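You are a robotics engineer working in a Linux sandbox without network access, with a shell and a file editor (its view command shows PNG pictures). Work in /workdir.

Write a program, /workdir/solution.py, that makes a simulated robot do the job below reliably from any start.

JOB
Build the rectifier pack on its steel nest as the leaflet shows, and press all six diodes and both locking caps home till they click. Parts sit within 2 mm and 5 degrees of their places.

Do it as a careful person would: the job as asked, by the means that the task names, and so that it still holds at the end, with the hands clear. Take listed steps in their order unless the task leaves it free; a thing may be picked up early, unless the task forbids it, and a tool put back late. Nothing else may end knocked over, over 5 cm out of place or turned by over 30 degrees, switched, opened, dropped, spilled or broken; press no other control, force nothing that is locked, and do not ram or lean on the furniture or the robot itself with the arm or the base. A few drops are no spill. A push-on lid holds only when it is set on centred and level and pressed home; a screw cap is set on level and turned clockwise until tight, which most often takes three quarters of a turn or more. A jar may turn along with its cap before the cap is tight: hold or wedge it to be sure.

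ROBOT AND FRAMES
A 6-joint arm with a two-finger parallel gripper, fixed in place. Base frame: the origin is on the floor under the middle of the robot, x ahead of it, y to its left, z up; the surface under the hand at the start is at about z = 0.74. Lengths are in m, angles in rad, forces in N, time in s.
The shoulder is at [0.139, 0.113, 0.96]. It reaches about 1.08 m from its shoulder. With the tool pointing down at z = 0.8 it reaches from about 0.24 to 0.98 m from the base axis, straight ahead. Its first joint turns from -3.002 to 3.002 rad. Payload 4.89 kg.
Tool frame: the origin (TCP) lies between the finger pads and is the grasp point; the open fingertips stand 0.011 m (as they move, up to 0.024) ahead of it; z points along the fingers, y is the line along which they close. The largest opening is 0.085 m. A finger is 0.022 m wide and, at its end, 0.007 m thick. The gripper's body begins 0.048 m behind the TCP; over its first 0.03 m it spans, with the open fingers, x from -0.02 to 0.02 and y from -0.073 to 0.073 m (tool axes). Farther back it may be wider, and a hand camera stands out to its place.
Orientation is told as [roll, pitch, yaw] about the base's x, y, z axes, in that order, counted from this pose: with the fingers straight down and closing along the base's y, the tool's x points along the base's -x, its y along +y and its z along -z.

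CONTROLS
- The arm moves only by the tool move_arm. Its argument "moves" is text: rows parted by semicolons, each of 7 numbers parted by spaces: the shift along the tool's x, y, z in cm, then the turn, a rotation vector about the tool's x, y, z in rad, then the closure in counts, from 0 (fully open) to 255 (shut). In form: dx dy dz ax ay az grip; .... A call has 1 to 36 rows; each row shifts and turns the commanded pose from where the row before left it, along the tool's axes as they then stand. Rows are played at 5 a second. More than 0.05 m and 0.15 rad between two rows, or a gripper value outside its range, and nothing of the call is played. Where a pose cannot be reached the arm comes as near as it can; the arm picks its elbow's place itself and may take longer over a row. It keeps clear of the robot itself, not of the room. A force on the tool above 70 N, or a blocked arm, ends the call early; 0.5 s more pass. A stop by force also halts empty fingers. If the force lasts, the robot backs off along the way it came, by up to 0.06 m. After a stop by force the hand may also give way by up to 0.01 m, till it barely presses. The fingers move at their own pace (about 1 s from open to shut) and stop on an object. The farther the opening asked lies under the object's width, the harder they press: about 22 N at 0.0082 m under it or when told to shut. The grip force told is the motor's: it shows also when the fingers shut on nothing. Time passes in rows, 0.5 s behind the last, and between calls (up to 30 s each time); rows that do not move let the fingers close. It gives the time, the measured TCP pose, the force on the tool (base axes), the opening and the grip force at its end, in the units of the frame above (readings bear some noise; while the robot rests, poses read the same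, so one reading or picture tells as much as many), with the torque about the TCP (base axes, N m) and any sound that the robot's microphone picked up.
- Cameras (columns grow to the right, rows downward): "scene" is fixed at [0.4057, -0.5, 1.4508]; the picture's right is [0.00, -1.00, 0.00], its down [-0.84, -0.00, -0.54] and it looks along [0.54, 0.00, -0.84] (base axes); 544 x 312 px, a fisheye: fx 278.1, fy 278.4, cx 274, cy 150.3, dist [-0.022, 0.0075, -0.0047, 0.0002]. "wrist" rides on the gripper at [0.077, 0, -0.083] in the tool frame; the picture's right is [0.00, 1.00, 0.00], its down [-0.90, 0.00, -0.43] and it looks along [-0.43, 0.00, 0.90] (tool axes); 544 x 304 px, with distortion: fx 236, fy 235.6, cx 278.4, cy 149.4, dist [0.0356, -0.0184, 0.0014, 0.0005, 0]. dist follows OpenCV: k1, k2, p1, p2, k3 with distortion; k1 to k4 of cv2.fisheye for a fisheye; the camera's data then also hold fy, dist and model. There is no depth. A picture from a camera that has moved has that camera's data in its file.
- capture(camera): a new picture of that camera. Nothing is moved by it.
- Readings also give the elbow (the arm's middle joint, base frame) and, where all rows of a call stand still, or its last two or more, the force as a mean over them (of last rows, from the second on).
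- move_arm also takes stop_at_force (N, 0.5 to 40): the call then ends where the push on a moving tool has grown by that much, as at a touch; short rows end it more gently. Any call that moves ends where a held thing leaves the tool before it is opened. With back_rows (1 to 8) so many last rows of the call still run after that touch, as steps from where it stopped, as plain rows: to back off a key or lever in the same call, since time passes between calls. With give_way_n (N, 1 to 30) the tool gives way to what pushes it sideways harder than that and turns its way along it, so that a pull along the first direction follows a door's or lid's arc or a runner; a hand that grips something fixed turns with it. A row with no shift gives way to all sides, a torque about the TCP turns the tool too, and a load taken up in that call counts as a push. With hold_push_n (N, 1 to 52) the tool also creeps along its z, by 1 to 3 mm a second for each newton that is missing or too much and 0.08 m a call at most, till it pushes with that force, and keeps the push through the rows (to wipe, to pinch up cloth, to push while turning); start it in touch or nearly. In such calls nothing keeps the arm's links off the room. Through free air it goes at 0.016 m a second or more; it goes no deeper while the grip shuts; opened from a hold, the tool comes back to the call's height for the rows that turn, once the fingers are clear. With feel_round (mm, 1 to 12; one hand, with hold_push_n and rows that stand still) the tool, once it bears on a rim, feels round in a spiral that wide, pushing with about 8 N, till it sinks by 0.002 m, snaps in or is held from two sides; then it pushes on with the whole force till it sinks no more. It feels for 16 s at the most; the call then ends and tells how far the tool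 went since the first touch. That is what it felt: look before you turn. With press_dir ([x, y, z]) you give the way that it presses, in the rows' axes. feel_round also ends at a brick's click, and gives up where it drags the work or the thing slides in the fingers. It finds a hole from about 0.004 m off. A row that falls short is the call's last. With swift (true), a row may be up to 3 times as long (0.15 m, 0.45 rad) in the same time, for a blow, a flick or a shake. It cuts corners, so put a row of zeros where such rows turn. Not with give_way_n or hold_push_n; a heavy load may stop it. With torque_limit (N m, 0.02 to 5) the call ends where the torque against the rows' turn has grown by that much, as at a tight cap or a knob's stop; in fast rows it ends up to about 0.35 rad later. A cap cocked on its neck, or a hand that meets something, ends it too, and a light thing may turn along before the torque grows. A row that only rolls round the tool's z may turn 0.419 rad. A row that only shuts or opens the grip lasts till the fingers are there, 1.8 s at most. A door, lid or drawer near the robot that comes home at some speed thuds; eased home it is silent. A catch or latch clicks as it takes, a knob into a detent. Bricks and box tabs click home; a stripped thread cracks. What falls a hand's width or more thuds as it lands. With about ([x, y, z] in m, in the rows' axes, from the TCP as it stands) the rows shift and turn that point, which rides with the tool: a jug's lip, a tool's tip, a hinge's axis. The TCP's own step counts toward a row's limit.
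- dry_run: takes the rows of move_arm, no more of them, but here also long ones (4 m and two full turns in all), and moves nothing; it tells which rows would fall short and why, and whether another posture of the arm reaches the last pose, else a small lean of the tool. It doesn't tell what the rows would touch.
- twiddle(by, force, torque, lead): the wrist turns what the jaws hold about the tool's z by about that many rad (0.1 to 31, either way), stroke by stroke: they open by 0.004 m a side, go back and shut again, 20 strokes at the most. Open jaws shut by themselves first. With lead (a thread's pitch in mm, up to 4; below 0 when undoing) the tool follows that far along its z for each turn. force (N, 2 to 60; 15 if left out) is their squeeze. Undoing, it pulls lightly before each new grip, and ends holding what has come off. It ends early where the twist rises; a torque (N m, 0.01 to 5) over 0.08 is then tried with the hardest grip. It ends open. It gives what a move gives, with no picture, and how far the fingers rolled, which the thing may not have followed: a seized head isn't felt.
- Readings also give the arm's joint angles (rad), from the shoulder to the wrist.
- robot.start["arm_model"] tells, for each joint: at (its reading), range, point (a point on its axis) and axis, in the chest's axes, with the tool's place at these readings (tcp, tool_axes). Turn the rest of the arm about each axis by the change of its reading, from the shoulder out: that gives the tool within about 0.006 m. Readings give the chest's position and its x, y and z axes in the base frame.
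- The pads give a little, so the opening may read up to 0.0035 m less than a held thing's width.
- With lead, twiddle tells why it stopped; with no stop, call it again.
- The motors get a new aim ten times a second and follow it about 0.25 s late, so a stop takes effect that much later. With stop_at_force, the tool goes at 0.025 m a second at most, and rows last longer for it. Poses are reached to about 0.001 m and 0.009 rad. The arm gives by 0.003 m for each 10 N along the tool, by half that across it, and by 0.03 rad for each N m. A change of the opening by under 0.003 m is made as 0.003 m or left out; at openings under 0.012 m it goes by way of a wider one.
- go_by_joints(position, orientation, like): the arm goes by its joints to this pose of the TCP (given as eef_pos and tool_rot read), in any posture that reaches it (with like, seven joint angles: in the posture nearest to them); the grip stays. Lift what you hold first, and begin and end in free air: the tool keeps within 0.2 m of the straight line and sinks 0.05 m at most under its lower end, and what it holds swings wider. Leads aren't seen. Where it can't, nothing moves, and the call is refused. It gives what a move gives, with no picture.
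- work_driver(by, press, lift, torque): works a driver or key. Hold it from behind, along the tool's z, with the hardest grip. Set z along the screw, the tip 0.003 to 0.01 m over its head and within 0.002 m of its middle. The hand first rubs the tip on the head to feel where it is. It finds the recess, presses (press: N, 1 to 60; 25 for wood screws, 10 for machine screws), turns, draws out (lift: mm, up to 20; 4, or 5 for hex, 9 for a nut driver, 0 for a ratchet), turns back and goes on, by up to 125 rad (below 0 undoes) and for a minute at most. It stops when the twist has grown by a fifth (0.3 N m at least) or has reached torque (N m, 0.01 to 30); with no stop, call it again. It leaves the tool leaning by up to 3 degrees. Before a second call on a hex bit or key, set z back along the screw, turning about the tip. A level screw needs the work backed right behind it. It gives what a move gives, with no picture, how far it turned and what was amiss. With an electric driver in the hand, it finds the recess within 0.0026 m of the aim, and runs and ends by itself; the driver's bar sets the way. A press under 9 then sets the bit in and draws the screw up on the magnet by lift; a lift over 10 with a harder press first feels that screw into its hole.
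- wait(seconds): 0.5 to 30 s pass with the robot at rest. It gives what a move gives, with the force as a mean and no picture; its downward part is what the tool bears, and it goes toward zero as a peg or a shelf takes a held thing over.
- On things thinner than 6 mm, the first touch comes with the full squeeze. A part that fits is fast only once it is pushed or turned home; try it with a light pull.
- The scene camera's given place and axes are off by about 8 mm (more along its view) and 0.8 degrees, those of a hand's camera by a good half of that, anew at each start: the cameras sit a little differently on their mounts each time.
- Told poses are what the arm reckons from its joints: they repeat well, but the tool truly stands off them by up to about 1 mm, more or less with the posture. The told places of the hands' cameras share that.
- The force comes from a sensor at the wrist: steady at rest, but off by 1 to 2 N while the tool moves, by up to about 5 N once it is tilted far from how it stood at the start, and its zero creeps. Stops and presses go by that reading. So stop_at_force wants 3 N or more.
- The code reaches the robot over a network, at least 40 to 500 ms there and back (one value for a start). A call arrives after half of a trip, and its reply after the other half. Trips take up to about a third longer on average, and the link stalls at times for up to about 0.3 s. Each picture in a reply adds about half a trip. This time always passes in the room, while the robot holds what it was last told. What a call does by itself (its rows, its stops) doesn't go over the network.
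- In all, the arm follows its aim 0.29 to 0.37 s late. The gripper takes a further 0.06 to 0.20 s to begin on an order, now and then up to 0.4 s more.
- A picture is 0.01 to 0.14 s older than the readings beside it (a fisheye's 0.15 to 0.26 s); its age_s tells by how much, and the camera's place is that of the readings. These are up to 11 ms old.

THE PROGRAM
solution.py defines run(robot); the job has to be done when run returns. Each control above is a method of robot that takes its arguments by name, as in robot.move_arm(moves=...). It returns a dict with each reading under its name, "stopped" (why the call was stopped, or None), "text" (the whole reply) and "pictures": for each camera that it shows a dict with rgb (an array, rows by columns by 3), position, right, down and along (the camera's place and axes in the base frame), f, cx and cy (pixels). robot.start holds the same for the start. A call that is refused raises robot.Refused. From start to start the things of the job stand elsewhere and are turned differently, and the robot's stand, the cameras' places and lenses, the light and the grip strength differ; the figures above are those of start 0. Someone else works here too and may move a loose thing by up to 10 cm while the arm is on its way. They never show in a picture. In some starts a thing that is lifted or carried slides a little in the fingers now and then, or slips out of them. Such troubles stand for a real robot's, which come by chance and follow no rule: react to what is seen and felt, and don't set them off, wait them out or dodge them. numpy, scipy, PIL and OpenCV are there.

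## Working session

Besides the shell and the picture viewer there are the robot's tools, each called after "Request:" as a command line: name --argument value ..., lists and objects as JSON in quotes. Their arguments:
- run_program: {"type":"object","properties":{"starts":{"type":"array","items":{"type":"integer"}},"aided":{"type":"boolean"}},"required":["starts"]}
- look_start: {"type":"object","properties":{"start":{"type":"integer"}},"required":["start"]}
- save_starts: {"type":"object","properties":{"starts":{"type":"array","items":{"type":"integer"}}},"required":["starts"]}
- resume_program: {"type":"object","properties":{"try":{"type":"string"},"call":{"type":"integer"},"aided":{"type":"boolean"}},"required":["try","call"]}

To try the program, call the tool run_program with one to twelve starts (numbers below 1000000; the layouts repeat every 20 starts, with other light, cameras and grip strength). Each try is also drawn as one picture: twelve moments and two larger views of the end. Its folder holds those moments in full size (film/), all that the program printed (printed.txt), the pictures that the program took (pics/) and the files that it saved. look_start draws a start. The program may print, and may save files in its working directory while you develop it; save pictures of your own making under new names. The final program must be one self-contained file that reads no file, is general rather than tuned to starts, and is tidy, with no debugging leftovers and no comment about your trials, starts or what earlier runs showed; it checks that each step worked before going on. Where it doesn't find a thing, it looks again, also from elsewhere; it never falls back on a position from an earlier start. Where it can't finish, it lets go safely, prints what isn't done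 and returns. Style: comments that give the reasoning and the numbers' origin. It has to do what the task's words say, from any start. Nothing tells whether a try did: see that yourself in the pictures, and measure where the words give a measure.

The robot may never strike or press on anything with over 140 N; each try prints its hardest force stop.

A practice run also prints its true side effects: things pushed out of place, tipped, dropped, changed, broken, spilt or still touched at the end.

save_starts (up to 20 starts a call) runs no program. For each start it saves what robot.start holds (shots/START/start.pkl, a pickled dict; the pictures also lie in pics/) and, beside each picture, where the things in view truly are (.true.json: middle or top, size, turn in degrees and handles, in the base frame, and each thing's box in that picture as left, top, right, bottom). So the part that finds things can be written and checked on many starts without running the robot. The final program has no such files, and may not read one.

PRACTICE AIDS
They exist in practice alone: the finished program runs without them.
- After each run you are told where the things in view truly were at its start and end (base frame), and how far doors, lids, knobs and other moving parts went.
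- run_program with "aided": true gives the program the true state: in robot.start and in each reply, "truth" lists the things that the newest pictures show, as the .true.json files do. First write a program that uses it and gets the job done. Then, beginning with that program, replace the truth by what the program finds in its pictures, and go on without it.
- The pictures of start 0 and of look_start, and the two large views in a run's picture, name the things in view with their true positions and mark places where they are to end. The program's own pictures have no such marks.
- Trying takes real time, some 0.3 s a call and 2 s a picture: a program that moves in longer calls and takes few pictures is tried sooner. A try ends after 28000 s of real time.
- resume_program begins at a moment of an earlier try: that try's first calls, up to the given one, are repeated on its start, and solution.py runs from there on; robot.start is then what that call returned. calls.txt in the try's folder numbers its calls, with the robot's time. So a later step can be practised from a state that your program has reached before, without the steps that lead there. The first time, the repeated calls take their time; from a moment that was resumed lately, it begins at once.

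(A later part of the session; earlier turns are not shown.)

```bash
cd /workdir && cat src/10_base.py src/20_shapes.py src/30_arm.py
```

```text
"""Builds the rectifier pack on its steel nest, guided by the wrist camera.

The leaflet's order: large heat sink on the nest's pins, three black diodes in its
pockets, lead frame and small heat sink on its posts, three red diodes in the small
sink's pockets, two locking caps on the posts.

Poses are 4x4 matrices, lengths in m. Each part is a small wire model whose edges are
fitted to pictures. All pins, posts and diodes have a lead-in of 1.3 mm or more, which
takes up the arm's own 0.7 mm.
"""
import collections
import contextlib
import copy
import functools
import itertools

import cv2
import numpy as np
from scipy.ndimage import gaussian_filter
from scipy.spatial.transform import Rotation

MM = 1e-3
DEG = np.pi / 180
UP = np.array([0.0, 0.0, 1.0])
BENCH_Z = 0.74  # as told; the nest's measured height replaces it


class Trouble(Exception):
    """A step went wrong in a way that a new look and a new attempt may mend."""


class Missing(Trouble):
    """A search of the whole bench has not shown a part."""


def rot(vector):
    return Rotation.from_rotvec(vector).as_matrix()


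def rotvec(matrix):
    return Rotation.from_matrix(matrix).as_rotvec()


def pose(position=(0, 0, 0), axes=np.eye(3)):
    T = np.eye(4)
    T[:3, :3], T[:3, 3] = axes, position
    return T


def flat(position, yaw=0.0):
    return pose(position, rot(UP * yaw))


def inv(T):
    return pose(-T[:3, :3].T @ T[:3, 3], T[:3, :3].T)


def apply(T, points):
    return np.asarray(points) @ T[:3, :3].T + T[:3, 3]


def shifted(T, shift):
    return pose(T[:3, 3] + shift, T[:3, :3])


def raised(T, height):
    return shifted(T, UP * height)


def nudged(T, step):
    """T shifted by step[:3] and turned about its own origin by step[3:], in the outer axes."""
    return pose(T[:3, 3] + step[:3], rot(step[3:]) @ T[:3, :3])


def offset(T, origin):
    """The step that nudges origin to T."""
    return np.r_[T[:3, 3] - origin[:3, 3], rotvec(T[:3, :3] @ origin[:3, :3].T)]


def is_near(T, other, distance, angle):
    step = offset(T, other)
    return np.linalg.norm(step[:3]) < distance and np.linalg.norm(step[3:]) < angle


def polar(radius, angle, z=0.0):
    return np.stack(np.broadcast_arrays(radius * np.cos(angle), radius * np.sin(angle), z), -1)


def heading(vector):
    return np.arctan2(vector[1], vector[0])


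def wrap(angle):
    return (angle + np.pi) % (2 * np.pi) - np.pi


def unit(vectors):
    return vectors / (np.linalg.norm(vectors, axis=-1, keepdims=True) + 1e-12)


def apart(a, b):
    """Distance in plan view."""
    return float(np.hypot(a[0] - b[0], a[1] - b[1]))


def spaced(first, last, count):
    return first + (last - first) * (np.arange(count) + 0.5) / count


def lattice(*axes):
    return np.stack(np.meshgrid(*axes, indexing="ij"), -1).reshape(-1, len(axes)).astype(float)


def disc(radius):
    return cv2.getStructuringElement(cv2.MORPH_ELLIPSE, (2 * int(radius) + 1,) * 2)


# ---------------------------------------------------------------- the parts' shapes

class Shape:
    """Edges to look for in pictures, and the solids that hide them or stand in the way.

    Sizes are given in mm and kept in m. An edge point carries its direction and the
    normals of the two faces that meet there: it shows if either faces the camera.
    """

    def __init__(self, name, colour="metal"):
        self.name, self.colour = name, colour
        self.skin = {}  # for each colour, points of the surface with their normals
        self.edges = np.zeros((0, 12))
        self.outline = np.zeros((0, 3))  # points that bound it
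        self.flanks = np.zeros((0, 5))  # point on the axis, radius, slope: outlines of round things
        self.boxes = np.zeros((0, 7))  # middle, yaw, half sizes
        self.drums = np.zeros((0, 5))  # x, y, foot, top, radius
        self.ring = None  # of a plate: inner radius, outer radius, half angle, thickness
        self.length = None  # of a diode's or cap's body
        self.plain = False  # of one colour and with soft corners, so that only its outline shows well

    def edge(self, points, along, face_a, face_b):
        self.edges = np.vstack([self.edges, np.hstack(np.broadcast_arrays(points * MM, along, face_a, face_b))])
        self.outline = np.vstack([self.outline, points * MM])

    def line(self, a, b, face_a, face_b, count):
        a, b = np.array(a, float), np.array(b, float)
        self.edge(a + (b - a) * spaced(0, 1, count)[:, None], unit(b - a), face_a, face_b)

    def arc(self, centre, radius, z, half, count, face_a=(0, 1), face_b=(0, 1)):
        """Faces are given as (outward, upward)."""
        a = spaced(-half, half, count)
        self.edge(centre + polar(radius, a, z), polar(1, a + np.pi / 2),
                  polar(face_a[0], a, face_a[1]), polar(face_b[0], a, face_b[1]))

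    def plate(self, inner, outer, half, thick):
        """A ring sector about the origin, its middle on the x axis."""
        self.ring = (inner * MM, outer * MM, half, thick * MM)
        for radius, out, count in ((inner, -1, 50), (outer, 1, 90)):
            self.arc(0, radius, thick, half, count, (0, 1), (out, 0))
            self.arc(0, radius, 0, half, count // 2, (out, 0), (out, 0))
        for side in (-1, 1):
            a, face = side * half, polar(1, side * (half + np.pi / 2))
            self.line(polar(inner, a, thick), polar(outer, a, thick), UP, face, 14)
            self.line(polar(inner, a), polar(outer, a), face, face, 7)

    def fin(self, angle, inner, outer, width, foot, top, outlined=False):
        half = np.array([outer - inner, width, top - foot]) / 2 * MM
        self.boxes = np.vstack([self.boxes, [*polar((inner + outer) / 2, angle, (foot + top) / 2) * MM, angle, *half]])
        if outlined:
            across = polar(width / 2, angle + np.pi / 2)
            root, end = polar(inner, angle, top), polar(outer, angle, top)
            self.line(root + across, end + across, UP, UP, 3)
            self.line(root - across, end - across, UP, UP, 3)
            self.line(end - across, end + across, UP, UP, 2)

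    def turned(self, centre, profile, rims, count=16, along=5):
        """A round thing from its (radius, z) profile; rims lists the corners that show as circles."""
        profile = np.array(profile, float)
        step = np.diff(profile, axis=0)
        faces = unit(np.c_[step[:, 1], -step[:, 0]])
        for i in rims:
            self.arc(centre, *profile[i], np.pi, count, faces[max(i - 1, 0)], faces[min(i, len(faces) - 1)])
        rings = centre + polar(profile[:, :1], spaced(0, 2 * np.pi, count), profile[:, 1:])
        self.outline = np.vstack([self.outline, rings.reshape(-1, 3) * MM])
        for (radius, z), (grow, rise) in zip(profile, step):
            if rise > 2:
                for t in spaced(0, 1, along):
                    flank = [*(centre + UP * (z + t * rise)) * MM, (radius + t * grow) * MM, grow / rise]
                    self.flanks = np.vstack([self.flanks, flank])
                drum = np.array([*centre[:2], z, z + rise, min(radius, radius + grow)]) * MM
                self.drums = np.vstack([self.drums, drum])

    def paint(self, colour, rings):
        """Rings of surface points, each as (radius, z, outward, upward)."""
        a = spaced(-np.pi, np.pi, 14)
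        self.skin[colour] = np.vstack([np.c_[polar(r, a, z) * MM, polar(out, a, up)] for r, z, out, up in rings])

    def seen_from(self, eye):
        """Points and directions of the edges that show from eye (in the shape's frame)."""
        sight = unit(eye - self.edges[:, :3])
        a, b = (sight * self.edges[:, 6:9]).sum(1), (sight * self.edges[:, 9:]).sum(1)
        facing = a * b < 0 if self.plain else np.maximum(a, b) > 0.15
        points, along = [self.edges[facing, :3]], [self.edges[facing, 3:6]]
        sight = eye - self.flanks[:, :3]
        reach = np.hypot(sight[:, 0], sight[:, 1]) + 1e-9
        cosine = (self.flanks[:, 3] + self.flanks[:, 4] * sight[:, 2]) / reach
        ok = (abs(cosine) < 0.9) & (reach > 0.25 * abs(sight[:, 2]))
        for side in (-1, 1):
            a = np.arctan2(sight[ok, 1], sight[ok, 0]) + side * np.arccos(cosine[ok])
            points.append(self.flanks[ok, :3] + polar(self.flanks[ok, 3], a))
            along.append(polar(self.flanks[ok, 4], a, 1.0))
        points, along = np.vstack(points), np.vstack(along)
        shown = ~self.hides(points, eye)
        return points[shown], along[shown]

    def on_ring(self, points, grow=0.0):
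        inner, outer, half, _ = self.ring
        radius = np.hypot(points[..., 0], points[..., 1])
        beyond = (abs(np.arctan2(points[..., 1], points[..., 0])) - half) * radius
        return (radius > inner - grow) & (radius < outer + grow) & (beyond < grow)

    def hides(self, points, eye, grow=-0.2 * MM):
        """Which of the points the shape's solids, grown by so much, hide from eye."""
        ray = unit(eye - points) + 1e-12
        start = points + ray * 0.6 * MM
        hidden = np.zeros(len(points), bool)
        for box in self.boxes:
            axes = rot(UP * box[3])
            origin, way = (start - box[:3]) @ axes, ray @ axes
            a, b = (-box[4:] - grow - origin) / way, (box[4:] + grow - origin) / way
            hidden |= np.maximum(np.minimum(a, b).max(1), 0) < np.maximum(a, b).min(1)
        for x, y, foot, top, radius in self.drums:
            a, b = (foot - start[:, 2]) / ray[:, 2], (top - start[:, 2]) / ray[:, 2]
            enter, leave = np.maximum(np.minimum(a, b), 0), np.maximum(a, b)
            origin, way = start[:, :2] - [x, y], ray[:, :2]
            nearest = np.clip(-(origin * way).sum(1) / (way ** 2).sum(1), enter, leave)
            hidden |= (leave > enter) & (np.linalg.norm(origin + way * nearest[:, None], axis=1) < radius + grow)
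        if self.ring:
            for z in np.linspace(0, self.ring[3], 3):
                t = (z - start[:, 2]) / ray[:, 2]
                hidden |= (t > 0) & self.on_ring(start + ray * t[:, None], grow)
        return hidden

    def height(self, points, grow=0.0):
        """Top of the upright shape over points of its plan view; -inf beside it."""
        top = np.full(points.shape[:-1], -np.inf)
        if self.ring:
            top[self.on_ring(points, grow)] = self.ring[3]
        for box in self.boxes:
            local = abs((points - box[:3]) @ rot(UP * box[3]))
            inside = (local[..., 0] < box[4] + grow) & (local[..., 1] < box[5] + grow)
            top[inside] = np.maximum(top[inside], box[2] + box[6])
        for x, y, _, high, radius in self.drums:
            inside = np.hypot(points[..., 0] - x, points[..., 1] - y) < radius + grow
            top[inside] = np.maximum(top[inside], high)
        return top


# All sizes below are measured from close pictures of the parts, to about 0.2 mm.
POSTS = polar(36.0, np.array([-98, 98]) * DEG)
POCKET_ANGLES = np.array([0, -55, 55]) * DEG
LARGE_HOLES = polar(54.0, np.array([-85, 85]) * DEG)
NEST_TOP = 16 * MM


def make_nest():
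    """Origin on the bench under the arc's centre; the arc goes over the wider side, +x."""
    nest = Shape("steel nest")
    x = LARGE_HOLES[0, 0]
    front, back, side = x - 42.9, x + 73.9, 87.4
    corners = np.array([[front, -side, 0], [back, -side, 0], [back, side, 0], [front, side, 0]])
    for a, b in zip(corners, np.roll(corners, -1, 0)):
        along = unit(b - a)
        a, b, face = a + 4 * along, b - 4 * along, np.cross(along, UP)
        nest.line(a + 15.4 * UP, b + 15.4 * UP, UP, face, 40)
        nest.line(a, b, face, face, 16)
    nest.boxes = np.array([[(front + back) / 2, 0, 8, 0, (back - front) / 2, side, 8]]) * MM
    for pin in LARGE_HOLES:
        nest.turned(pin, [(3, 16), (3, 24), (1.5, 28), (0, 28)], [2], along=3)
    for corner in corners:  # bolt heads
        x, y = corner[:2] - 10 * np.sign(corner[:2])
        nest.drums = np.vstack([nest.drums, np.array([x, y, 16, 21.5, 6.5]) * MM])
    return nest


def make_large():
    sink = Shape("large heat sink")
    sink.plate(27, 65, 112 * DEG, 6)
    for hole, post in zip(LARGE_HOLES, POSTS):
        sink.arc(hole, 3.2, 6, np.pi, 16)
        sink.turned(post, [(2.9, 6), (2.9, 25.5), (1.5, 28), (0, 28)], [2], 8, 6)
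    for angle in POCKET_ANGLES:
        sink.arc(polar(52, angle), 6.5, 6, np.pi, 24)
    for angle in (*np.linspace(12, 43, 7), 67, 76, 94, 99.3, 104.6, 110):
        for side in (-1, 1):
            sink.fin(side * angle * DEG, 56, 65, 1.7, 6, 14)
    return sink


def make_frame():
    frame = Shape("lead frame", "blue")
    frame.plate(27, 43, 111 * DEG, 8)
    for hole in POSTS:
        frame.arc(hole, 3.3, 8, np.pi, 16)
    for angle in POCKET_ANGLES + 12 * DEG:  # copper tabs
        frame.fin(angle, 43.5, 49.3, 4, 6, 7.2, outlined=True)
    return frame


def make_small():
    sink = Shape("small heat sink")
    sink.plate(19, 43, 111 * DEG, 6)
    for hole in POSTS:
        sink.arc(hole, 3.3, 6, np.pi, 16)
    for angle in POCKET_ANGLES:
        sink.arc(polar(29, angle), 6.5, 6, np.pi, 24)
    for angle in (21, 25.3, 29.7, 34, 73.3, 76.6, 80):
        for side in (-1, 1):
            sink.fin(side * angle * DEG, 26, 42, 1.5, 6, 14)
    return sink


def make_diode(colour):
    """Origin under the copper base; then the coloured body, then the lead."""
    diode = Shape(colour + " diode", colour)
    profile = [(0, 0), (5.7, 0), (6.3, 0.6), (6.3, 6.8), (5.55, 6.8), (5.55, 12.8), (0.6, 12.8), (0.6, 19)]
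    diode.turned(np.zeros(3), profile, [2, 4, 5], 32)
    diode.length = 12.8 * MM
    diode.flanks = diode.flanks[diode.flanks[:, 3] > MM]  # the lead is thinner than the blur
    diode.paint("copper", [(4, 0, 0, -1), (6.3, 1.5, 1, 0), (6.3, 3.5, 1, 0), (6.3, 5.5, 1, 0), (6.1, 6.8, 0, 0.3)])
    diode.paint(colour, [(5.55, 8, 1, 0), (5.55, 10, 1, 0), (5.55, 12, 1, 0), (4.2, 12.8, 0, 1)])
    return diode


def make_cap():
    cap = Shape("locking cap", "cream")
    cap.turned(np.zeros(3), [(0, 0), (6.3, 0), (7, 0.7), (7, 10.7), (5.7, 12), (0, 12)], [1, 2, 3, 4], 40, 10)
    cap.length, cap.plain = 12 * MM, True
    cap.paint("cream", [(5.5, 0, 0, -1), (7, 1, 1, 0), (7, 4, 1, 0), (7, 7, 1, 0), (7, 10, 1, 0), (4.5, 12, 0, 1)])
    return cap


NEST, LARGE, FRAME, SMALL = make_nest(), make_large(), make_frame(), make_small()
BLACK, RED, CAP = make_diode("black"), make_diode("red"), make_cap()


# ---------------------------------------------------------------- the arm

FINGERS_DOWN = np.diag([-1.0, 1.0, -1.0])
OPENING = 85 * MM
CAMERA_MOUNT = np.array([0.077, 0.0, -0.083])  # as told, in the tool frame
PAD_HALF, PAD_THICK = 11 * MM, 7 * MM


def tip_ahead(gap):
    """How far the fingertips stand ahead of the TCP: they swing on 57 mm links."""
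    return np.sqrt((57.15 * MM) ** 2 - (gap / 2 - 5.5 * MM) ** 2) - 32.85 * MM


def hand_axes(yaw, pitch=0.0):
    """Tool axes; at pitch 0 the fingers point down and the camera looks toward yaw.

    A positive pitch leans the wrist toward yaw and lifts the camera away from the bench.
    """
    return rot(UP * yaw) @ rot([0, pitch, 0]) @ FINGERS_DOWN


def tips_at(point, axes, gap):
    """The tool pose that has the point midway between the fingertips."""
    return pose(point - axes[:, 2] * tip_ahead(gap), axes)


def lean_and_yaw(axes):
    """Splits tool axes into a turn about the vertical and, after it, a lean."""
    across = np.cross(-UP, axes[:, 2])
    lean = unit(across) * np.arctan2(np.linalg.norm(across), -axes[2, 2])
    return lean, heading(-(rot(-lean) @ axes)[:, 0])


class Arm:
    """Turns poses into move_arm rows.

    Rows add to the commanded pose, which the arm follows only to 0.7 mm and which is
    never told. So it is reckoned here (aim) and drawn gently toward the readings.
    """

    def __init__(self, robot):
        self.robot = robot
        self.reading = robot.start
        self.clicked = False
        self.closure = 0
        self.biases = []
        self.note_bias(robot.start["pictures"]["wrist"])
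        self.aim = self.pose
        model = robot.start["arm_model"]
        point, axis = np.array(model["point"]), np.array(model["axis"])
        self.base = point[0] + robot.start["chest position"]
        self.wrist_side = (point[5] - point[0]) @ axis[1]
        self.forearm_side = (point[4] - point[0]) @ axis[1]
        self.upper_arm = np.linalg.norm(np.cross(point[3] - point[1], axis[1]))
        self.forearm = np.linalg.norm(np.cross(point[4] - point[3], axis[1]))
        self.wrist_link = np.linalg.norm(np.cross(point[6] - point[5], axis[6]))
        self.tool_length = (np.array(model["tcp"]) - point[5]) @ axis[6]
        self.roll_range = model["range"][6][1]

    def note_bias(self, picture):
        """The TCP's readings and the camera's told places differ by a fixed shift; the latter count."""
        told = apply(pose(self.reading["eef_pos"], self.axes), CAMERA_MOUNT)
        self.biases.append(picture["position"] - told)

    @property
    def axes(self):
        return Rotation.from_euler("xyz", self.reading["tool_rot"]).as_matrix() @ FINGERS_DOWN

    @property
    def pose(self):
        return pose(self.reading["eef_pos"] + np.median(self.biases[-9:], 0), self.axes)

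    @property
    def gap(self):
        return self.reading["finger_gap"]

    @property
    def tips(self):
        return apply(self.pose, UP * tip_ahead(self.gap))

    @property
    def force(self):
        return np.array(self.reading["wrist_force"])

    def swing(self, T):
        """The first joint's angle for a tool pose."""
        wrist = T[:3, 3] - self.tool_length * T[:3, 2] - self.base
        return heading(wrist) - np.arcsin(min(1.0, self.wrist_side / np.hypot(*wrist[:2])))

    def links(self, T):
        """Elbow, forearm's end and the two wrist joints for a tool pose; None if out of reach."""
        swing = self.swing(T)
        out, side = polar(1, swing), polar(1, swing + np.pi / 2)
        link = np.cross(T[:3, 2], side)
        wrist = T[:3, 3] - self.tool_length * T[:3, 2]
        bend = wrist - self.wrist_link * unit(link)
        end = bend - side * (self.wrist_side - self.forearm_side)
        x, z = (end - self.base) @ out, end[2] - self.base[2]
        span = np.hypot(x, z)
        roll = np.arctan2(unit(link) @ T[:3, 1], -unit(link) @ T[:3, 0])
        if not 0.22 < span < self.upper_arm + self.forearm - 0.004:
            return None
        if np.linalg.norm(link) < 0.3 or abs(roll) > self.roll_range - 0.01:
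            return None
        rise = np.arctan2(z, x) + np.arccos(
            (self.upper_arm ** 2 + span ** 2 - self.forearm ** 2) / (2 * self.upper_arm * span))
        elbow = self.base + side * self.forearm_side + self.upper_arm * (out * np.cos(rise) + UP * np.sin(rise))
        return elbow, end, bend, wrist

    def between(self, start, goal, step, turn):
        """Poses along a straight way; the yaw goes the way round that the last joint allows."""
        (lean0, yaw0), (lean1, yaw1) = lean_and_yaw(start[:3, :3]), lean_and_yaw(goal[:3, :3])
        swing0, swing1 = self.swing(start), self.swing(goal)
        spin = wrap(yaw1 - swing1) - wrap(yaw0 - swing0) + wrap(swing1 - swing0)
        shift = goal[:3, 3] - start[:3, 3]
        count = int(max(np.linalg.norm(shift) / step, np.hypot(spin, np.linalg.norm(lean1 - lean0)) / turn) + 0.999)
        return [pose(start[:3, 3] + t * shift, rot(lean0 + t * (lean1 - lean0)) @ hand_axes(yaw0 + t * spin))
                for t in np.linspace(0, 1, max(count, 1) + 1)[1:]]

    def play(self, poses, **options):
        """Sends the poses as rows; returns why the arm stopped early, or None."""
        for first in range(0, len(poses), 36):
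            rows, start, last = [], self.aim, self.aim
            for T in poses[first:first + 36]:
                step = inv(last) @ T
                numbers = (*step[:3, 3] * 100, *rotvec(step[:3, :3]))
                rows.append(" ".join(f"{n:.5f}" for n in numbers) + f" {self.closure}")
                last = T
            try:
                self.reading = self.robot.move_arm(moves=";".join(rows), **options)
            except self.robot.Refused as refusal:
                raise Trouble(f"a move was refused: {refusal}") from refusal
            self.aim = last
            self.clicked |= any(sound in str(self.reading["text"]).lower() for sound in ("snap", "click"))
            stopped = self.reading["stopped"]
            if stopped and "row's line" in stopped:  # the command is cut back along the way only
                way = unit(last[:3, 3] - start[:3, 3])
                self.aim = shifted(last, way * (way @ (self.pose[:3, 3] - last[:3, 3])))
            elif stopped:
                self.aim = self.pose
            if stopped:
                return stopped
        return None

    def move(self, *goals, step=0.04, turn=0.14):
        """A move through free air."""
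        poses = [self.aim]
        for goal in goals:
            poses += self.between(poses[-1], goal, step, turn)
        stopped = self.play(poses[1:] + poses[-1:])
        if stopped:
            raise Trouble(stopped)
        error = offset(self.pose, self.aim)
        if np.linalg.norm(error[:3]) > 5 * MM:
            self.aim = self.pose
            raise Trouble("the arm fell short of a pose")
        self.aim = nudged(self.aim, error * (1.0 if np.linalg.norm(error[:3]) > 1.5 * MM else 0.3))

    def feel(self, shift, force, step=MM, brisk=0.0):
        """A straight move that ends at a touch, slow after its first, brisk stretch; returns whether it touched."""
        length = np.linalg.norm(shift)
        marks = np.r_[np.linspace(0, brisk, int(brisk / (3.5 * MM)) + 1, endpoint=False)[1:],
                      np.linspace(brisk, length, int((length - brisk) / step) + 2)[int(brisk == 0):]]
        stopped = self.play([shifted(self.aim, unit(shift) * mark) for mark in marks], stop_at_force=force)
        if stopped and "as much as was asked" not in stopped:
            raise Trouble(stopped)
        return bool(stopped)

    def open_to(self, gap):
        closure = int(np.clip(round(255 * (1 - gap / OPENING)), 0, 255))
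        if closure != self.closure:
            self.closure = closure
            self.play([self.aim] * 2)
```

```bash
cd /workdir && cat src/40_vision.py
```

```text
# ---------------------------------------------------------------- pictures

# Log ratios green/red and green/blue of the bench's mat under white light.
MAT_TINT = np.array([0.235, 0.145])
CAMERA_AXES = np.array([[0, -0.9026, -0.4305], [1, 0, 0], [0, -0.4305, 0.9026]])  # as told
MOUNT = pose(CAMERA_MOUNT, CAMERA_AXES)


def tint_of(rgb):
    log = np.log(rgb + 4)
    return log[..., 1:2] - log[..., ::2]


def pad_strips(gap):
    """The pads' bare metal sides, which face the camera, in the tool frame (measured in pictures)."""
    pads, half, tip, face = Shape("pads"), gap / 2 / MM, tip_ahead(gap) / MM, np.array([1.0, 0, 0])
    for side in (-1, 1):
        inner, outer = side * (half + 1.54), side * (half + 6.74)
        for y in (inner, outer):
            pads.line([11.2, y, tip - 5], [11.2, y, tip - 35], face, face, 14)
        for z in (tip - 3.22, tip - 37.26):
            pads.line([11.2, inner + side, z], [11.2, outer - side, z], face, face, 5)
    return pads


class Camera:
    """The wrist camera: its colour balance and how it truly sits on its mount."""

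    def __init__(self, arm):
        self.arm = arm
        self.correction = np.eye(4)
        self.gains = np.ones(3, np.float32)
        self.finger_pictures = []

    def take(self):
        data = self.arm.robot.capture(camera="wrist")["pictures"]["wrist"]
        self.arm.note_bias(data)
        return Picture(self, data, self.arm.gap)

    def learn(self, picture):
        """Improves balance and mount from a picture with the fingers wide open; returns it redone.

        The mat's own colour is known, so its tint gives the colour cast. The camera sits
        some 5 mm off its told place; the pads show where, to 0.3 mm near the fingertips.
        """
        tint = tint_of(picture.soft)[picture.mat & picture.open]
        if len(tint) > 2000:
            red, blue = np.exp(np.median(tint, 0) - MAT_TINT)
            self.gains = self.gains * np.array([red, 1, blue], np.float32)
        own = copy.copy(picture)
        own.told, own.open = MOUNT, np.ones_like(picture.open)
        self.finger_pictures.append(own)
        pads, pictures = pad_strips(picture.gap), self.finger_pictures
        across = lattice(*[np.arange(-12, 12.1, 0.5) * MM] * 2) @ CAMERA_AXES[:, :2].T
        guesses, self.correction = [MOUNT @ inv(MOUNT @ self.correction)], np.eye(4)
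        guesses += [best_shift(pads, pose(CAMERA_AXES[:, 2] * depth), own, across)
                    for depth in np.arange(-18, 18.1, 2) * MM]
        guesses = [fit(pads, T, [own], [3 * MM] * 3 + [0.006] * 3, (3, 2)) for T in guesses]
        best = max(guesses, key=lambda T: sum(p.agreement(pads, T) for p in pictures))
        best = fit(pads, pose(best[:3, 3]), pictures, [3 * MM] * 3 + [0.006] * 3, (3, 2, 1.5))
        self.correction = inv(MOUNT) @ inv(best) @ MOUNT
        return Picture(self, picture.data, picture.gap)


class Picture:
    def __init__(self, camera, data, gap):
        self.camera, self.data, self.gap = camera, data, gap
        axes = Rotation.from_matrix(np.c_[data["right"], data["down"], data["along"]]).as_matrix()
        self.told = pose(data["position"], axes)
        self.tool = self.told @ inv(MOUNT)
        rgb = data["rgb"].astype(np.float32) * camera.gains
        self.sharp = cv2.GaussianBlur(rgb, (0, 0), 0.6)
        self.soft = cv2.GaussianBlur(rgb, (0, 0), 1.0)
        tint = tint_of(self.soft)
        # Greenness is 0.19 on the mat in any light, 0.1 or less on floor, walls and parts.
        self.mat = tint.mean(2) - 0.5 * np.maximum(abs(tint[..., 0] - tint[..., 1] - 0.09) - 0.2, 0) > 0.125
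        self.open = self.beside_fingers()

    def colours(self):
        """How like each of the parts' colours each pixel is, 0 to 1 (tints measured in pictures)."""
        tint, value = tint_of(self.soft), self.soft.max(2)
        mat = (self.mat & self.open).astype(np.float32)
        usual = np.median(value[mat > 0]) if mat.any() else value.mean()
        level = value * (cv2.blur(mat, (61, 61)) + 0.02) / (cv2.blur(value * mat, (61, 61)) + 0.02 * usual)

        def near(middle, spread):
            return np.exp(-0.25 * ((((tint - middle) / spread) ** 2).sum(2)) ** 2)

        def ramp(image, zero, one):
            return np.clip((image - zero) / (one - zero), 0, 1)

        glare = ramp(self.data["rgb"].min(2).astype(np.float32), 215, 235)
        warmth = tint[..., 1] - tint[..., 0]
        red = ramp(tint[..., 0] + 0.7 * tint[..., 1], -0.3, -0.7)
        brass = ramp(tint[..., 1] + 2 * tint[..., 0], 0.1, 0.3)
        return {"copper": ramp(warmth, 0.2, 0.5) * (1 - brass) * (1 - red),
                "red": red,
                "blue": near([0.58, -0.55], [0.25, 0.25]),
                "black": ramp(level, 0.85, 0.5) * near([-0.03, 0.05], [0.15, 0.17]),
                "cream": np.maximum(ramp(level, 0.45, 0.7) * near([0.01, 0.16], [0.07, 0.047]), glare),
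                "metal": near([0.02, 0.035], [0.09, 0.065])}

    def telling(self, shape):
        """The colour by which a cap or a diode is first noticed."""
        return self.colours["cream"] if shape is CAP else self.colours["copper"] + self.colours["red"]

    def slopes(self):
        """The colour gradient's squares and product (xx, xy, yy) at each pixel."""
        x, y = (cv2.Sobel(self.sharp, cv2.CV_32F, *way) / 8 for way in ((1, 0), (0, 1)))
        return [(a * b).sum(2) * self.open for a, b in ((x, x), (x, y), (y, y))]

    def likeness(self, shape, T, shifts=np.zeros((1, 3)), others=()):
        """How well the picture shows a diode or cap at T moved by each of the shifts; a true one gets 0.6 or more.

        Counted are its colours on its surface, edges along its lines, and none of its colours just outside.
        """
        eye, middle = apply(inv(T), self.eye[:3, 3]), apply(T, UP * 6 * MM)
        moves = (self.project(middle + shifts) - self.project(middle))[:, None]
        colour = 1.0
        for name, skin in shape.skin.items():
            weight = np.maximum((unit(eye - skin[:, :3]) * skin[:, 3:]).sum(1), 0) * ~shape.hides(skin[:, :3], eye)
            pixels = self.project(apply(T, skin[:, :3])) + moves
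            like = np.where(self.shows(pixels), self.sample(self.colours[name], pixels), 0.15)
            colour = colour * ((like @ weight + 0.2) / (weight.sum() + 0.4)) ** (1 / len(shape.skin))
        _, pixels, normals = self.edge_points(shape, T, others)
        if len(pixels) < 10:
            return np.zeros(len(shifts))
        xx, xy, yy = (self.sample(image, pixels + moves) for image in self.slopes)
        across = np.maximum(normals[:, 0] ** 2 * xx + 2 * normals.prod(1) * xy + normals[:, 1] ** 2 * yy, 0)
        slope = np.maximum(np.sqrt(across) - np.sqrt(np.maximum(xx + yy - across, 0)), 0)
        hull = cv2.convexHull(self.project(apply(T, shape.edges[:, :3])).astype(np.float32))[:, 0]
        halo = hull + 3 * unit(hull - hull.mean(0)) + moves
        return 0.6 * (colour + (slope / (slope + 8)).mean(1) - self.sample(self.telling(shape), halo).mean(1))

    @property
    def eye(self):
        return self.told @ self.camera.correction

    def project(self, points):
        local = apply(inv(self.eye), points)
        x, y = np.moveaxis(np.clip(local[..., :2] / np.maximum(local[..., 2:], 1e-3), -1.5, 1.5), -1, 0)
        k1, k2, p1, p2, k3 = self.data["dist"]
        r = x * x + y * y
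        gain = 1 + r * (k1 + r * (k2 + r * k3))
        u = x * gain + 2 * p1 * x * y + p2 * (r + 2 * x * x)
        v = y * gain + p1 * (r + 2 * y * y) + 2 * p2 * x * y
        return np.stack([u * self.data["f"] + self.data["cx"], v * self.data["fy"] + self.data["cy"]], -1)

    def rays(self, pixels):
        """The pixels' lines of sight in the camera's frame."""
        d = self.data
        matrix = np.array([[d["f"], 0, d["cx"]], [0, d["fy"], d["cy"]], [0, 0, 1.0]])
        ideal = cv2.undistortPoints(np.array(pixels, float).reshape(-1, 1, 2), matrix, np.array(d["dist"], float))
        return np.c_[ideal[:, 0], np.ones(len(ideal))]

    def ground(self, rays, z):
        """Where the lines of sight meet the height z."""
        rays = rays @ self.eye[:3, :3].T
        return self.eye[:3, 3] + rays * (z - self.eye[2, 3]) / np.minimum(rays[:, 2:], -1e-3)

    def beside_fingers(self):
        """Pixels that the gripper leaves free: pad, finger and linkage as three blocks a side."""
        free = np.ones(self.mat.shape, np.uint8)
        half, tip = self.gap / 2 / MM, tip_ahead(self.gap) / MM
        pad = [half, half + 7]
        blocks = (np.vstack([lattice([-11, 11], pad, [tip - 2, tip - 45]), lattice([-9, 9], pad, [tip])]),
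                  lattice([-8, 8], [half, half + 15], [tip - 15, tip - 60]),
                  np.vstack([lattice([-15, 15], [half - 2, half + 29], [tip - 46]),
                             lattice([-16, 16], [0, 68], [-66])]))
        for block in blocks:
            for side in (-1, 1):
                pixels = self.project(apply(self.tool, block * [MM, side * MM, MM]))
                cv2.fillConvexPoly(free, cv2.convexHull(np.round(pixels).astype(np.int32)), 0)
        return cv2.erode(free, disc(1), borderValue=0).astype(bool)

    def sample(self, image, pixels):
        if pixels.size == 0:
            return np.zeros(pixels.shape[:-1])
        rows = pixels.astype(np.float32).reshape(-1, *pixels.shape[-2:])
        return cv2.remap(image.astype(np.float32, copy=False), rows, None, cv2.INTER_LINEAR).reshape(pixels.shape[:-1])

    def shows(self, pixels):
        return self.sample(self.open, pixels) > 0.99

    def edge_points(self, shape, T, others=()):
        """The shape's visible edge points with their pixels and the normals there."""
        eye = self.eye[:3, 3]
        points, along = shape.seen_from(apply(inv(T), eye))
        points, along = apply(T, points), along @ T[:3, :3].T
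        pixels = self.project(points)
        keep = self.shows(pixels)
        for other, place in others:
            keep &= ~other.hides(apply(inv(place), points), apply(inv(place), eye), 0.7 * MM)
        points, along, pixels = points[keep], along[keep], pixels[keep]
        tangent = unit(self.project(points + along * 0.1 * MM) - pixels)
        return points, pixels, np.c_[-tangent[:, 1], tangent[:, 0]]

    def contrast(self, pixels, normals, reach):
        """Colour gradient along each normal, every quarter pixel out to reach."""
        steps = np.arange(-reach - 0.5, reach + 0.51, 0.25)
        profile = 0
        for aside in (-0.8, 0, 0.8):
            line = (pixels + aside * normals[:, ::-1] * [-1, 1])[:, None] + steps[:, None] * normals[:, None]
            line = line.astype(np.float32)
            profile = profile + cv2.remap(self.sharp, line[..., 0], line[..., 1], cv2.INTER_CUBIC) / 3
        return steps[2:-2], np.linalg.norm(profile[:, 4:] - profile[:, :-4], axis=2)

    def pull(self, points, normals):
        """How far each edge moves across itself, in pixels, per m that its point moves."""
        local = apply(inv(self.eye), points)
        across = np.c_[normals, -(normals * local[:, :2]).sum(1) / local[:, 2]]
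        return (across * self.data["f"] / local[:, 2:]) @ self.eye[:3, :3].T

    def match(self, shape, T, reach, others=()):
        """Finds the nearest strong edge for each edge point: points, pulls, misses (px), weights."""
        points, pixels, normals = self.edge_points(shape, T, others)
        if len(points) < 5:
            return np.zeros((1, 3)), np.zeros((1, 3)), np.full(1, 9.0), np.zeros(1)
        steps, slope = self.contrast(pixels, normals, reach)
        peak = (slope[:, 1:-1] >= slope[:, 2:]) & (slope[:, 1:-1] > slope[:, :-2])
        score = peak * slope[:, 1:-1] * np.exp(-0.5 * (steps[1:-1] / (0.6 * reach)) ** 2)
        row, best = np.arange(len(points)), score.argmax(1) + 1
        a, b, c = slope[row, best - 1], slope[row, best], slope[row, best + 1]
        found = score.max(1) > 0
        miss = np.where(found, steps[best] + 0.125 * (a - c) / np.minimum(a - 2 * b + c, -1e-6), reach)
        weight = found * np.clip((b - 2) / 14, 0, 1) / (1 + (miss / (0.25 * reach)) ** 2)
        return points, self.pull(points, normals), miss, weight

    def agreement(self, shape, T, others=()):
        """0 to 1: how much of the shape's edges the picture shows, right where they should be."""
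        return float(self.match(shape, T, 2.0, others)[3].mean())


EDGE_NOISE = 0.5  # px; wider than the scatter of one point, since neighbours err alike


def fit(shape, T, pictures, spread, reaches=(4, 2.5, 1.5), others=(), axes=np.eye(3)):
    """Refines a pose on the edges in the pictures.

    spread tells how far T may be off, as three shifts and three turns in the given axes.
    """
    basis = np.kron(np.eye(2), axes) * np.array(spread, float)
    prior, amount = T, np.zeros(6)
    for reach in np.repeat(reaches, 2):
        normal, right = np.eye(6), -amount
        for picture in pictures:
            points, pull, miss, weight = picture.match(shape, T, reach, others)
            J = np.c_[pull, np.cross(points - T[:3, 3], pull)] @ basis / EDGE_NOISE
            normal = normal + J.T @ (J * weight[:, None])
            right = right + J.T @ (weight * miss / EDGE_NOISE)
        amount = amount + np.linalg.solve(normal, right)
        T = nudged(prior, basis @ amount)
    return T


def best_shift(shape, T, picture, shifts, others=()):
    """Of T moved by each of the shifts (rows of 3 or 6), the one with most edge under its lines."""
    points, pixels, normals = picture.edge_points(shape, T, others)
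    if len(points) < 5:
        return T
    shifts = np.pad(shifts, ((0, 0), (0, 6 - shifts.shape[1])))
    pull = picture.pull(points, normals)
    moves = np.c_[pull, np.cross(points - T[:3, 3], pull)] @ shifts.T
    steps, slope = picture.contrast(pixels, normals, np.ceil(min(abs(moves).max() + 1, 40)))
    slope = slope / (slope + 15)  # so that a few glints do not outvote the rest
    index = np.clip(np.round((moves - steps[0]) * 4).astype(int), 0, len(steps) - 1)
    return nudged(T, shifts[np.take_along_axis(slope, index, 1).sum(0).argmax()])


def most_like(shape, T, picture, shifts, others=()):
    """Of T moved by each of the shifts, the best likeness and its pose."""
    likeness = picture.likeness(shape, T, shifts, others)
    return float(likeness.max()), shifted(T, shifts[likeness.argmax()])


class PlanView:
    """A grid of square cells on a level plane, along the axes of a frame."""

    def __init__(self, frame, xs, ys, cell):
        self.frame, self.cell, self.corner = frame, cell, np.array([xs[0], ys[0]])
        self.x, self.y = np.arange(*xs, cell), np.arange(*ys, cell)
        self.shape = (len(self.x), len(self.y))
        self.points = apply(frame, lattice(self.x, self.y, [0])).reshape(*self.shape, 3)

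    def index(self, points):
        cells = np.round((apply(inv(self.frame), points)[..., :2] - self.corner) / self.cell).astype(int)
        return tuple(np.moveaxis(np.clip(cells, 0, np.array(self.shape) - 1), -1, 0))

    def draw(self, picture, image):
        """The image as it lies on the plane, and which cells it covers."""
        pixels = picture.project(self.points)
        steep = unit(picture.eye[:3, 3] - self.points)[..., 2] > 0.45
        return picture.sample(image, pixels), picture.shows(pixels) & steep


def search_outline(plan, votes, shape, yaws):
    """Slides and turns a shape's outline over a plan of votes (+1 like the thing, -1 like the mat).

    Returns the best score (1 is perfect) and its pose on the plan.
    """
    radius = int((abs(shape.edges[:, :2]).max() * 1.2 + 20 * MM) / plan.cell)
    cells = np.arange(-radius, radius + 1) * plan.cell
    points = lattice(cells, cells, [0]).reshape(len(cells), len(cells), 3)
    body, near, far = (shape.height(points, grow * MM) > 0 for grow in (0, 4, 12))
    margin = far & ~near
    outline = (body / body.sum() - margin / margin.sum()).astype(np.float32) / 2
    best = (-1.0, None)
    for yaw in yaws:
        mask = cv2.warpAffine(outline, cv2.getRotationMatrix2D((radius, radius), yaw / DEG, 1), outline.shape)
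        score = cv2.filter2D(votes.astype(np.float32), -1, mask, borderType=cv2.BORDER_CONSTANT)
        cell = np.unravel_index(score.argmax(), score.shape)
        if score[cell] > best[0]:
            best = (float(score[cell]), pose(plan.points[cell], plan.frame[:3, :3] @ rot(UP * yaw)))
    return best
```

```bash
cd /workdir && cat src/50_bench.py
```

```text
# ---------------------------------------------------------------- the bench

TRAVEL = 62 * MM  # fingertips over the bench: clears the posts (44 mm) with a diode hanging below
CLUTTER = 19 * MM  # height given to all that is not mat and not known; the cartons are about as tall
BOARD_LEAN, BOARD_TOP = 22 * DEG, 0.27  # the leaflets' stands, measured in pictures


def hand_balls(gap):
    """Balls (x, y, z, radius in the tool frame) that hold fingers, knuckles, body and camera."""
    half, tip = gap / 2 / MM, tip_ahead(gap) / MM
    pairs = [(0, half + 3, tip - 8, 13), (0, half + 8, tip - 30, 15), (0, half + 16, tip - 55, 18), (0, 46, -66, 24)]
    return np.array(pairs + [(x, -y, z, r) for x, y, z, r in pairs]
                    + [(0, 0, -90, 43), (0, 0, -140, 45), (0, 0, -190, 50), (80, 0, -92, 36)]) * MM


def hand_points(gap):
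    """Points on the pads, the fingers' thick part, the knuckles, the body and the camera, in the tool frame."""
    half, tip = gap / 2 / MM, tip_ahead(gap) / MM
    side = np.vstack([lattice(np.linspace(-11, 11, 7), [half, half + 3.5, half + 7], [tip]),
                      lattice([-11, 11], [half, half + 7], tip - np.arange(6, 40, 6)),
                      lattice([-9, 0, 9], [half + 15], [tip - 9, tip - 19, tip - 32]),
                      lattice([-16, 0, 16], [half, half + 15, half + 29], [tip - 46]),
                      lattice([-20, 20], [0, 20, 40, 62], [-48, -63, -78]),
                      lattice([-42, 42], [0, 20], [-78, -100, -125]),
                      lattice([62, 95], [0, 22], [-75, -100])])
    return np.vstack([side, side * [1, -1, 1]]) * MM


class Relief:
    """Heights over a plan; tells how much room points have sideways."""

    def __init__(self, plan, heights):
        self.plan, self.heights, self.levels, self.distances = plan, heights, np.unique(heights), {}

    def room(self, points):
        """The least room along the last axis but one of the points."""
        cells = self.plan.index(points)
        level = np.searchsorted(self.levels, points[..., 2] - 0.2 * MM).clip(1)
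        room = np.full(level.shape, 1.0)
        for k in np.unique(level[level < len(self.levels)]):
            if k not in self.distances:
                lower = (self.heights < self.levels[k]).astype(np.uint8)
                self.distances[k] = cv2.distanceTransform(lower, cv2.DIST_L2, 5) * self.plan.cell
            room = np.where(level == k, self.distances[k][cells], room)
        return room.min(-1)


class Bench:
    """What stands still: the nest with what is built on it, the leaflets and the walls."""

    def __init__(self, arm, camera):
        self.arm, self.camera = arm, camera
        self.nest = None
        self.built = [(NEST, np.eye(4))]  # shapes with their poses in the nest's frame
        self.sides = None  # the mat's ends along the nest's y; walls may stand there
        self.door_frame = 28 * MM  # how much farther the links keep off: a door frame stands proud of the wall
        self.boards = []  # leaflets: frame at the foot's middle with x pointing back, and half width
        self.plan = self.mat = None  # the map: where bare mat was last seen

    @property
    def z(self):
        return BENCH_Z if self.nest is None else self.nest[2, 3]

    @property
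    def yaw(self):
        return heading(self.nest[:3, 0])

    @property
    def solids(self):
        return [(shape, self.nest @ T) for shape, T in self.built]

    def top(self, points, grow=0.0):
        """The height of the bench, or of what is built on it, over these points."""
        top = np.full(points.shape[:-1], self.z)
        for shape, T in self.solids:
            top = np.maximum(top, T[2, 3] + shape.height(apply(inv(T), points), grow))
        return top

    def clearance(self, T, gap):
        """How far hand and links keep off bench, walls and leaflets, beyond a margin; -1 out of reach."""
        links = self.arm.links(T)
        if links is None or self.sides is None:
            return -1.0 if links is None else 1.0
        elbow, end, bend, wrist = links
        balls = hand_balls(gap)
        centres = np.vstack([apply(T, balls[:, :3]), elbow, (elbow + end) / 2, end, bend, wrist])
        radii = np.r_[balls[:, 3], 0.08, 0.05, 0.085, 0.07, 0.07]  # the joints' housings
        y = apply(inv(self.nest), centres)[:, 1]
        off_walls = np.minimum(y - self.sides[0], self.sides[1] - y) - radii - 20 * MM
        off_walls[-5:] -= self.door_frame
        gaps = [off_walls, centres[-5:, 2] - radii[-5:] - self.z - 30 * MM]
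        for frame, half in self.boards:
            x, y, z = apply(inv(frame), centres).T
            before = z * np.sin(BOARD_LEAN) - x * np.cos(BOARD_LEAN)
            outside = np.maximum([before, abs(y) - half, z - BOARD_TOP], 0)
            gaps.append(np.linalg.norm(outside, axis=0) - radii - 5 * MM)
        return np.concatenate(gaps).min()

    def clear(self, T, gap):
        return self.clearance(T, gap) > 0

    def view(self, target, distance, yaw, pitch):
        """A clear pose that has the target in the picture's middle, as like the one asked as can be."""
        changes = lattice(np.arange(0, 50, 5), [0, 20, -20, 45, -45, 90, -90, 135, -135])
        for less, turn in sorted(changes, key=lambda change: change[0] + abs(change[1])):
            axes = hand_axes(yaw + turn * DEG, pitch - less * DEG)
            T = pose(target - axes @ (CAMERA_AXES[:, 2] * distance + CAMERA_MOUNT), axes)
            if self.clear(T, self.arm.gap):
                return T
        raise Trouble("no clear place to look from")

    def aloft(self, T):
        return raised(T, max(0.0, self.z + TRAVEL - apply(T, UP * tip_ahead(self.arm.gap))[2]))

    def above(self, T):
        """Drawn back along the fingers to the height for travel."""
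        return shifted(T, T[:3, 2] * (self.aloft(T)[2, 3] - T[2, 3]) / T[2, 2])

    def way_to(self, goal):
        """Up, across and down; where the hand would swing into something, it turns before the nest."""
        arm = self.arm
        start, end = self.aloft(arm.aim), self.aloft(goal)
        ways = [[end]]
        for x in (-0.06, -0.14):
            hub = np.r_[apply(self.nest, [x, 0, 0])[:2], max(start[2, 3], end[2, 3])]
            first, second = pose(hub, start[:3, :3]), pose(hub, end[:3, :3])
            ways += [[first, end], [second, end], [first, second, end]]
        least = min(0.0, self.clearance(start, arm.gap)) - 2 * MM  # where it is too near, it may still leave
        for way in ways:
            legs = zip([start] + way, way)
            if all(self.clearance(T, arm.gap) > least for a, b in legs for T in arm.between(a, b, 0.02, 0.1)):
                return [start, *way, goal]
        raise Trouble("there is no clear way for the arm")

    def travel(self, goal):
        step = offset(goal, self.arm.aim)
        straight = np.hypot(*step[:2]) < 4 * MM and np.linalg.norm(step[3:]) < 5 * DEG
        try:
            self.arm.move(*([goal] if straight else self.way_to(goal)))
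        except Trouble as trouble:
            if "on something outside" in str(trouble):  # a link has met something: keep farther off from now on
                self.door_frame += 20 * MM
            raise

    def look(self, T=None):
        """Takes a picture with an empty hand, from T if given, and brings the map up to date."""
        if T is not None:
            self.travel(T)
        picture = self.camera.take()
        self.note(picture)
        return picture

    def note(self, picture, held=()):
        mat, seen = self.plan.draw(picture, picture.mat)
        seen &= ~self.hidden(picture.eye, self.plan.points, held, 3 * MM, 0.15)
        self.mat[seen] = mat[seen] > 0.5

    @staticmethod
    def hidden(eye, points, things, grow, reach=15 * MM):
        """Which of the points (in rows of any shape) the things hide from an eye."""
        hidden = np.zeros(points.shape[:-1], bool)
        for shape, T in things:
            near = np.linalg.norm(points - T[:3, 3], axis=-1) < 2 * abs(shape.edges[:, :3]).max() + reach
            hidden[near] |= shape.hides(apply(inv(T), points[near]), apply(inv(T), eye[:3, 3]), grow)
        return hidden

    def relief(self, eye=None, wanted=()):
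        """Heights of all that is in the fingers' way, bar the wanted things as they were seen from eye."""
        points, free = self.plan.points, self.mat.copy()
        if eye is not None:
            below = eye[:3, 3] + (points - eye[:3, 3]) * (self.z - eye[2, 3]) / (points[..., 2:] - eye[2, 3])
            free |= self.hidden(eye, below, [self.solids[0], *wanted], 2 * MM)
        free = cv2.morphologyEx(free.astype(np.uint8), cv2.MORPH_CLOSE, disc(1)) > 0
        heights = np.where(free, self.z, self.z + CLUTTER)
        near = np.linalg.norm(points - self.nest[:3, 3], axis=2) < 0.125
        top = self.top(points[near])
        heights[near] = np.where(top > self.z, top, heights[near])
        return Relief(self.plan, heights)

    # -- the first look round

    def find_nest(self):
        """The nest is the dark oblong on the mat; looks until it has seen that from right above."""
        arm, camera = self.arm, self.camera
        plan = PlanView(flat(UP * (BENCH_Z + NEST_TOP / 2)), (-1.2, 1.2), (-1.2, 1.2), 5 * MM)
        mat, votes, pictures = np.zeros(plan.shape, np.uint8), np.zeros(plan.shape), []
        arm.move(pose([*arm.aim[:2, 3], BENCH_Z + 0.38], arm.aim[:3, :3]))  # above the leaflets
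        arm.open_to(OPENING)
        above = None
        for aside in (0, 0.15, -0.1, 0.3, 0, -0.2, 0.45, 0):
            picture = camera.learn(camera.take())
            pictures.append(picture)
            green, seen = plan.draw(picture, picture.mat)
            mat |= cv2.morphologyEx((seen & (green > 0.5)).astype(np.uint8), cv2.MORPH_OPEN, disc(3))
            grey = plan.draw(picture, picture.colours["metal"])[0]
            votes[seen] = (grey - green)[seen]
            middle, score = arm.aim[:3, 3], 0
            if mat.any():
                middle = plan.points[mat > 0].mean(0)
                hull = cv2.fillConvexPoly(np.zeros_like(mat), cv2.convexHull(cv2.findNonZero(mat)), 1)
                score, T = search_outline(plan, votes * hull, NEST, np.arange(0, 180, 5) * DEG)
            if score > 0.7:
                centre, yaw = apply(T, NEST.boxes[0, :3] * [1, 1, 0]), heading(T[:3, 0])
                yaw += np.pi * (polar(1, yaw) @ centre < 0)  # it faces the robot, as the leaflet does
                nest = flat([*centre[:2], BENCH_Z], yaw) @ pose(-NEST.boxes[0, :3] * [1, 1, 0])
                if above is not None and apart(above, centre) < 0.05:
                    return nest, pictures
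                above = centre
                arm.move(self.view(apply(nest, [0.04, 0, 0]), 0.46, yaw, 15 * DEG))
            else:
                yaw = heading(middle) + aside
                arm.move(self.view(polar(np.clip(np.hypot(*middle[:2]), 0.6, 0.8), yaw, BENCH_Z), 0.5, yaw, 0))
        raise Trouble("the steel nest is not to be seen")

    def map_room(self, pictures):
        """Walls are taken to stand at the mat's ends; a leaflet's foot is a long line with white behind it."""
        plan = PlanView(self.nest, (-0.1, 0.45), (-0.8, 0.9), 3 * MM)
        mat, white = np.zeros((2, *plan.shape), np.uint8)
        for picture in pictures:
            green, seen = plan.draw(picture, picture.mat)
            mat |= cv2.morphologyEx((seen & (green > 0.5)).astype(np.uint8), cv2.MORPH_OPEN, disc(2))
            white |= seen & (plan.draw(picture, np.maximum(picture.colours["metal"], picture.colours["cream"]))[0] > 0.5)
        covered = plan.y[mat.sum(0) > 10]
        self.sides, self.boards = (covered.min(), covered.max()), []
        foot = (mat & (1 - np.roll(mat, -1, 0)) & np.roll(white, -3, 0) & (1 - np.roll(mat, -12, 0))) > 0
        points = apply(inv(self.nest), plan.points[foot])
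        points = points[points[:, 0] > 0.09]  # behind the nest
        for _ in range(3):
            slopes, places = np.arange(-25, 25.1, 0.5) * DEG, np.arange(-0.3, 0.8, 2 * MM)
            counts = [np.histogram(points @ polar(1, a), places)[0] for a in slopes]
            i, j = np.unravel_index(cv2.blur(np.array(counts, float), (3, 1)).argmax(), np.shape(counts))
            frame = flat(polar(places[j] + MM, slopes[i]), slopes[i])
            x, y, _ = apply(inv(frame), points).T
            line = y[abs(x) < 4 * MM]
            if len(line) * plan.cell < 0.06:
                break
            # The fingers hide stretches of a foot, so it counts as going on until mat shows behind it.
            along = np.arange(-1.2, 1.2, plan.cell)
            ends = along[mat[plan.index(apply(self.nest @ frame, lattice([12 * MM], along, [0])))] > 0]
            ends = np.r_[along[0], ends, along[-1]]
            k = np.histogram(line, ends)[0].argmax()
            middle, half = (ends[k] + ends[k + 1]) / 2, (ends[k + 1] - ends[k]) / 2
            self.boards.append((self.nest @ frame @ pose([0, middle, 0]), half))
            points = points[(x < -8 * MM) | (abs(y - middle) > half + 0.15 * (x > 8 * MM))]

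    def on_board(self, picture, point):
        """Whether a leaflet stands between the camera and this point."""
        for frame, half in self.boards:
            eye, far = apply(inv(frame), [picture.eye[:3, 3], point])
            front = np.array([-np.cos(BOARD_LEAN), 0, np.sin(BOARD_LEAN)])
            if far @ front < 0 < eye @ front:
                crossing = eye + (far - eye) * (eye @ front) / ((eye - far) @ front)
                if abs(crossing[1]) < half + 10 * MM:
                    return True
        return False

    def survey(self):
        """Finds the nest, the room round it and, by a touch, its height. Returns the wide pictures."""
        arm = self.arm
        self.sides = None
        self.nest, pictures = self.find_nest()
        self.plan = PlanView(raised(self.nest, 6 * MM), (-0.3, 0.3), (-0.55, 0.5), MM)
        self.mat = np.zeros(self.plan.shape, bool)
        for y, distance in ((0.22, 0.34), (-0.12, 0.34)):
            arm.move(self.view(apply(self.nest, [0.06, y, 0]), distance, self.yaw, 15 * DEG))
            pictures.append(self.camera.learn(self.camera.take()))
        self.map_room(pictures[-3:])
        close = []
        for distance, pitch in ((0.22, 20), (0.17, 0)):
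            self.travel(self.view(apply(self.nest, [0.02, 0, NEST_TOP]), distance, self.yaw, pitch * DEG))
            close.append(self.camera.learn(self.camera.take()))
        self.nest = fit(NEST, self.nest, close, [0.01, 0.01, 0.002, 0, 0, 0.05], (12, 6, 3, 2))
        arm.open_to(10 * MM)
        self.travel(tips_at(apply(self.nest, [0, 0, NEST_TOP + 6 * MM]), hand_axes(self.yaw), arm.gap))
        if arm.feel(-UP * 12 * MM, 4) and abs(arm.tips[2] - NEST_TOP - self.z) < 2.5 * MM:
            self.nest[2, 3] = arm.tips[2] - NEST_TOP
        self.nest = fit(NEST, self.nest, close, [0.002, 0.002, 0, 0, 0, 0.01], (2, 1.5))
        for picture in pictures[-3:] + close:
            self.note(picture)
        return pictures[-3:]
```

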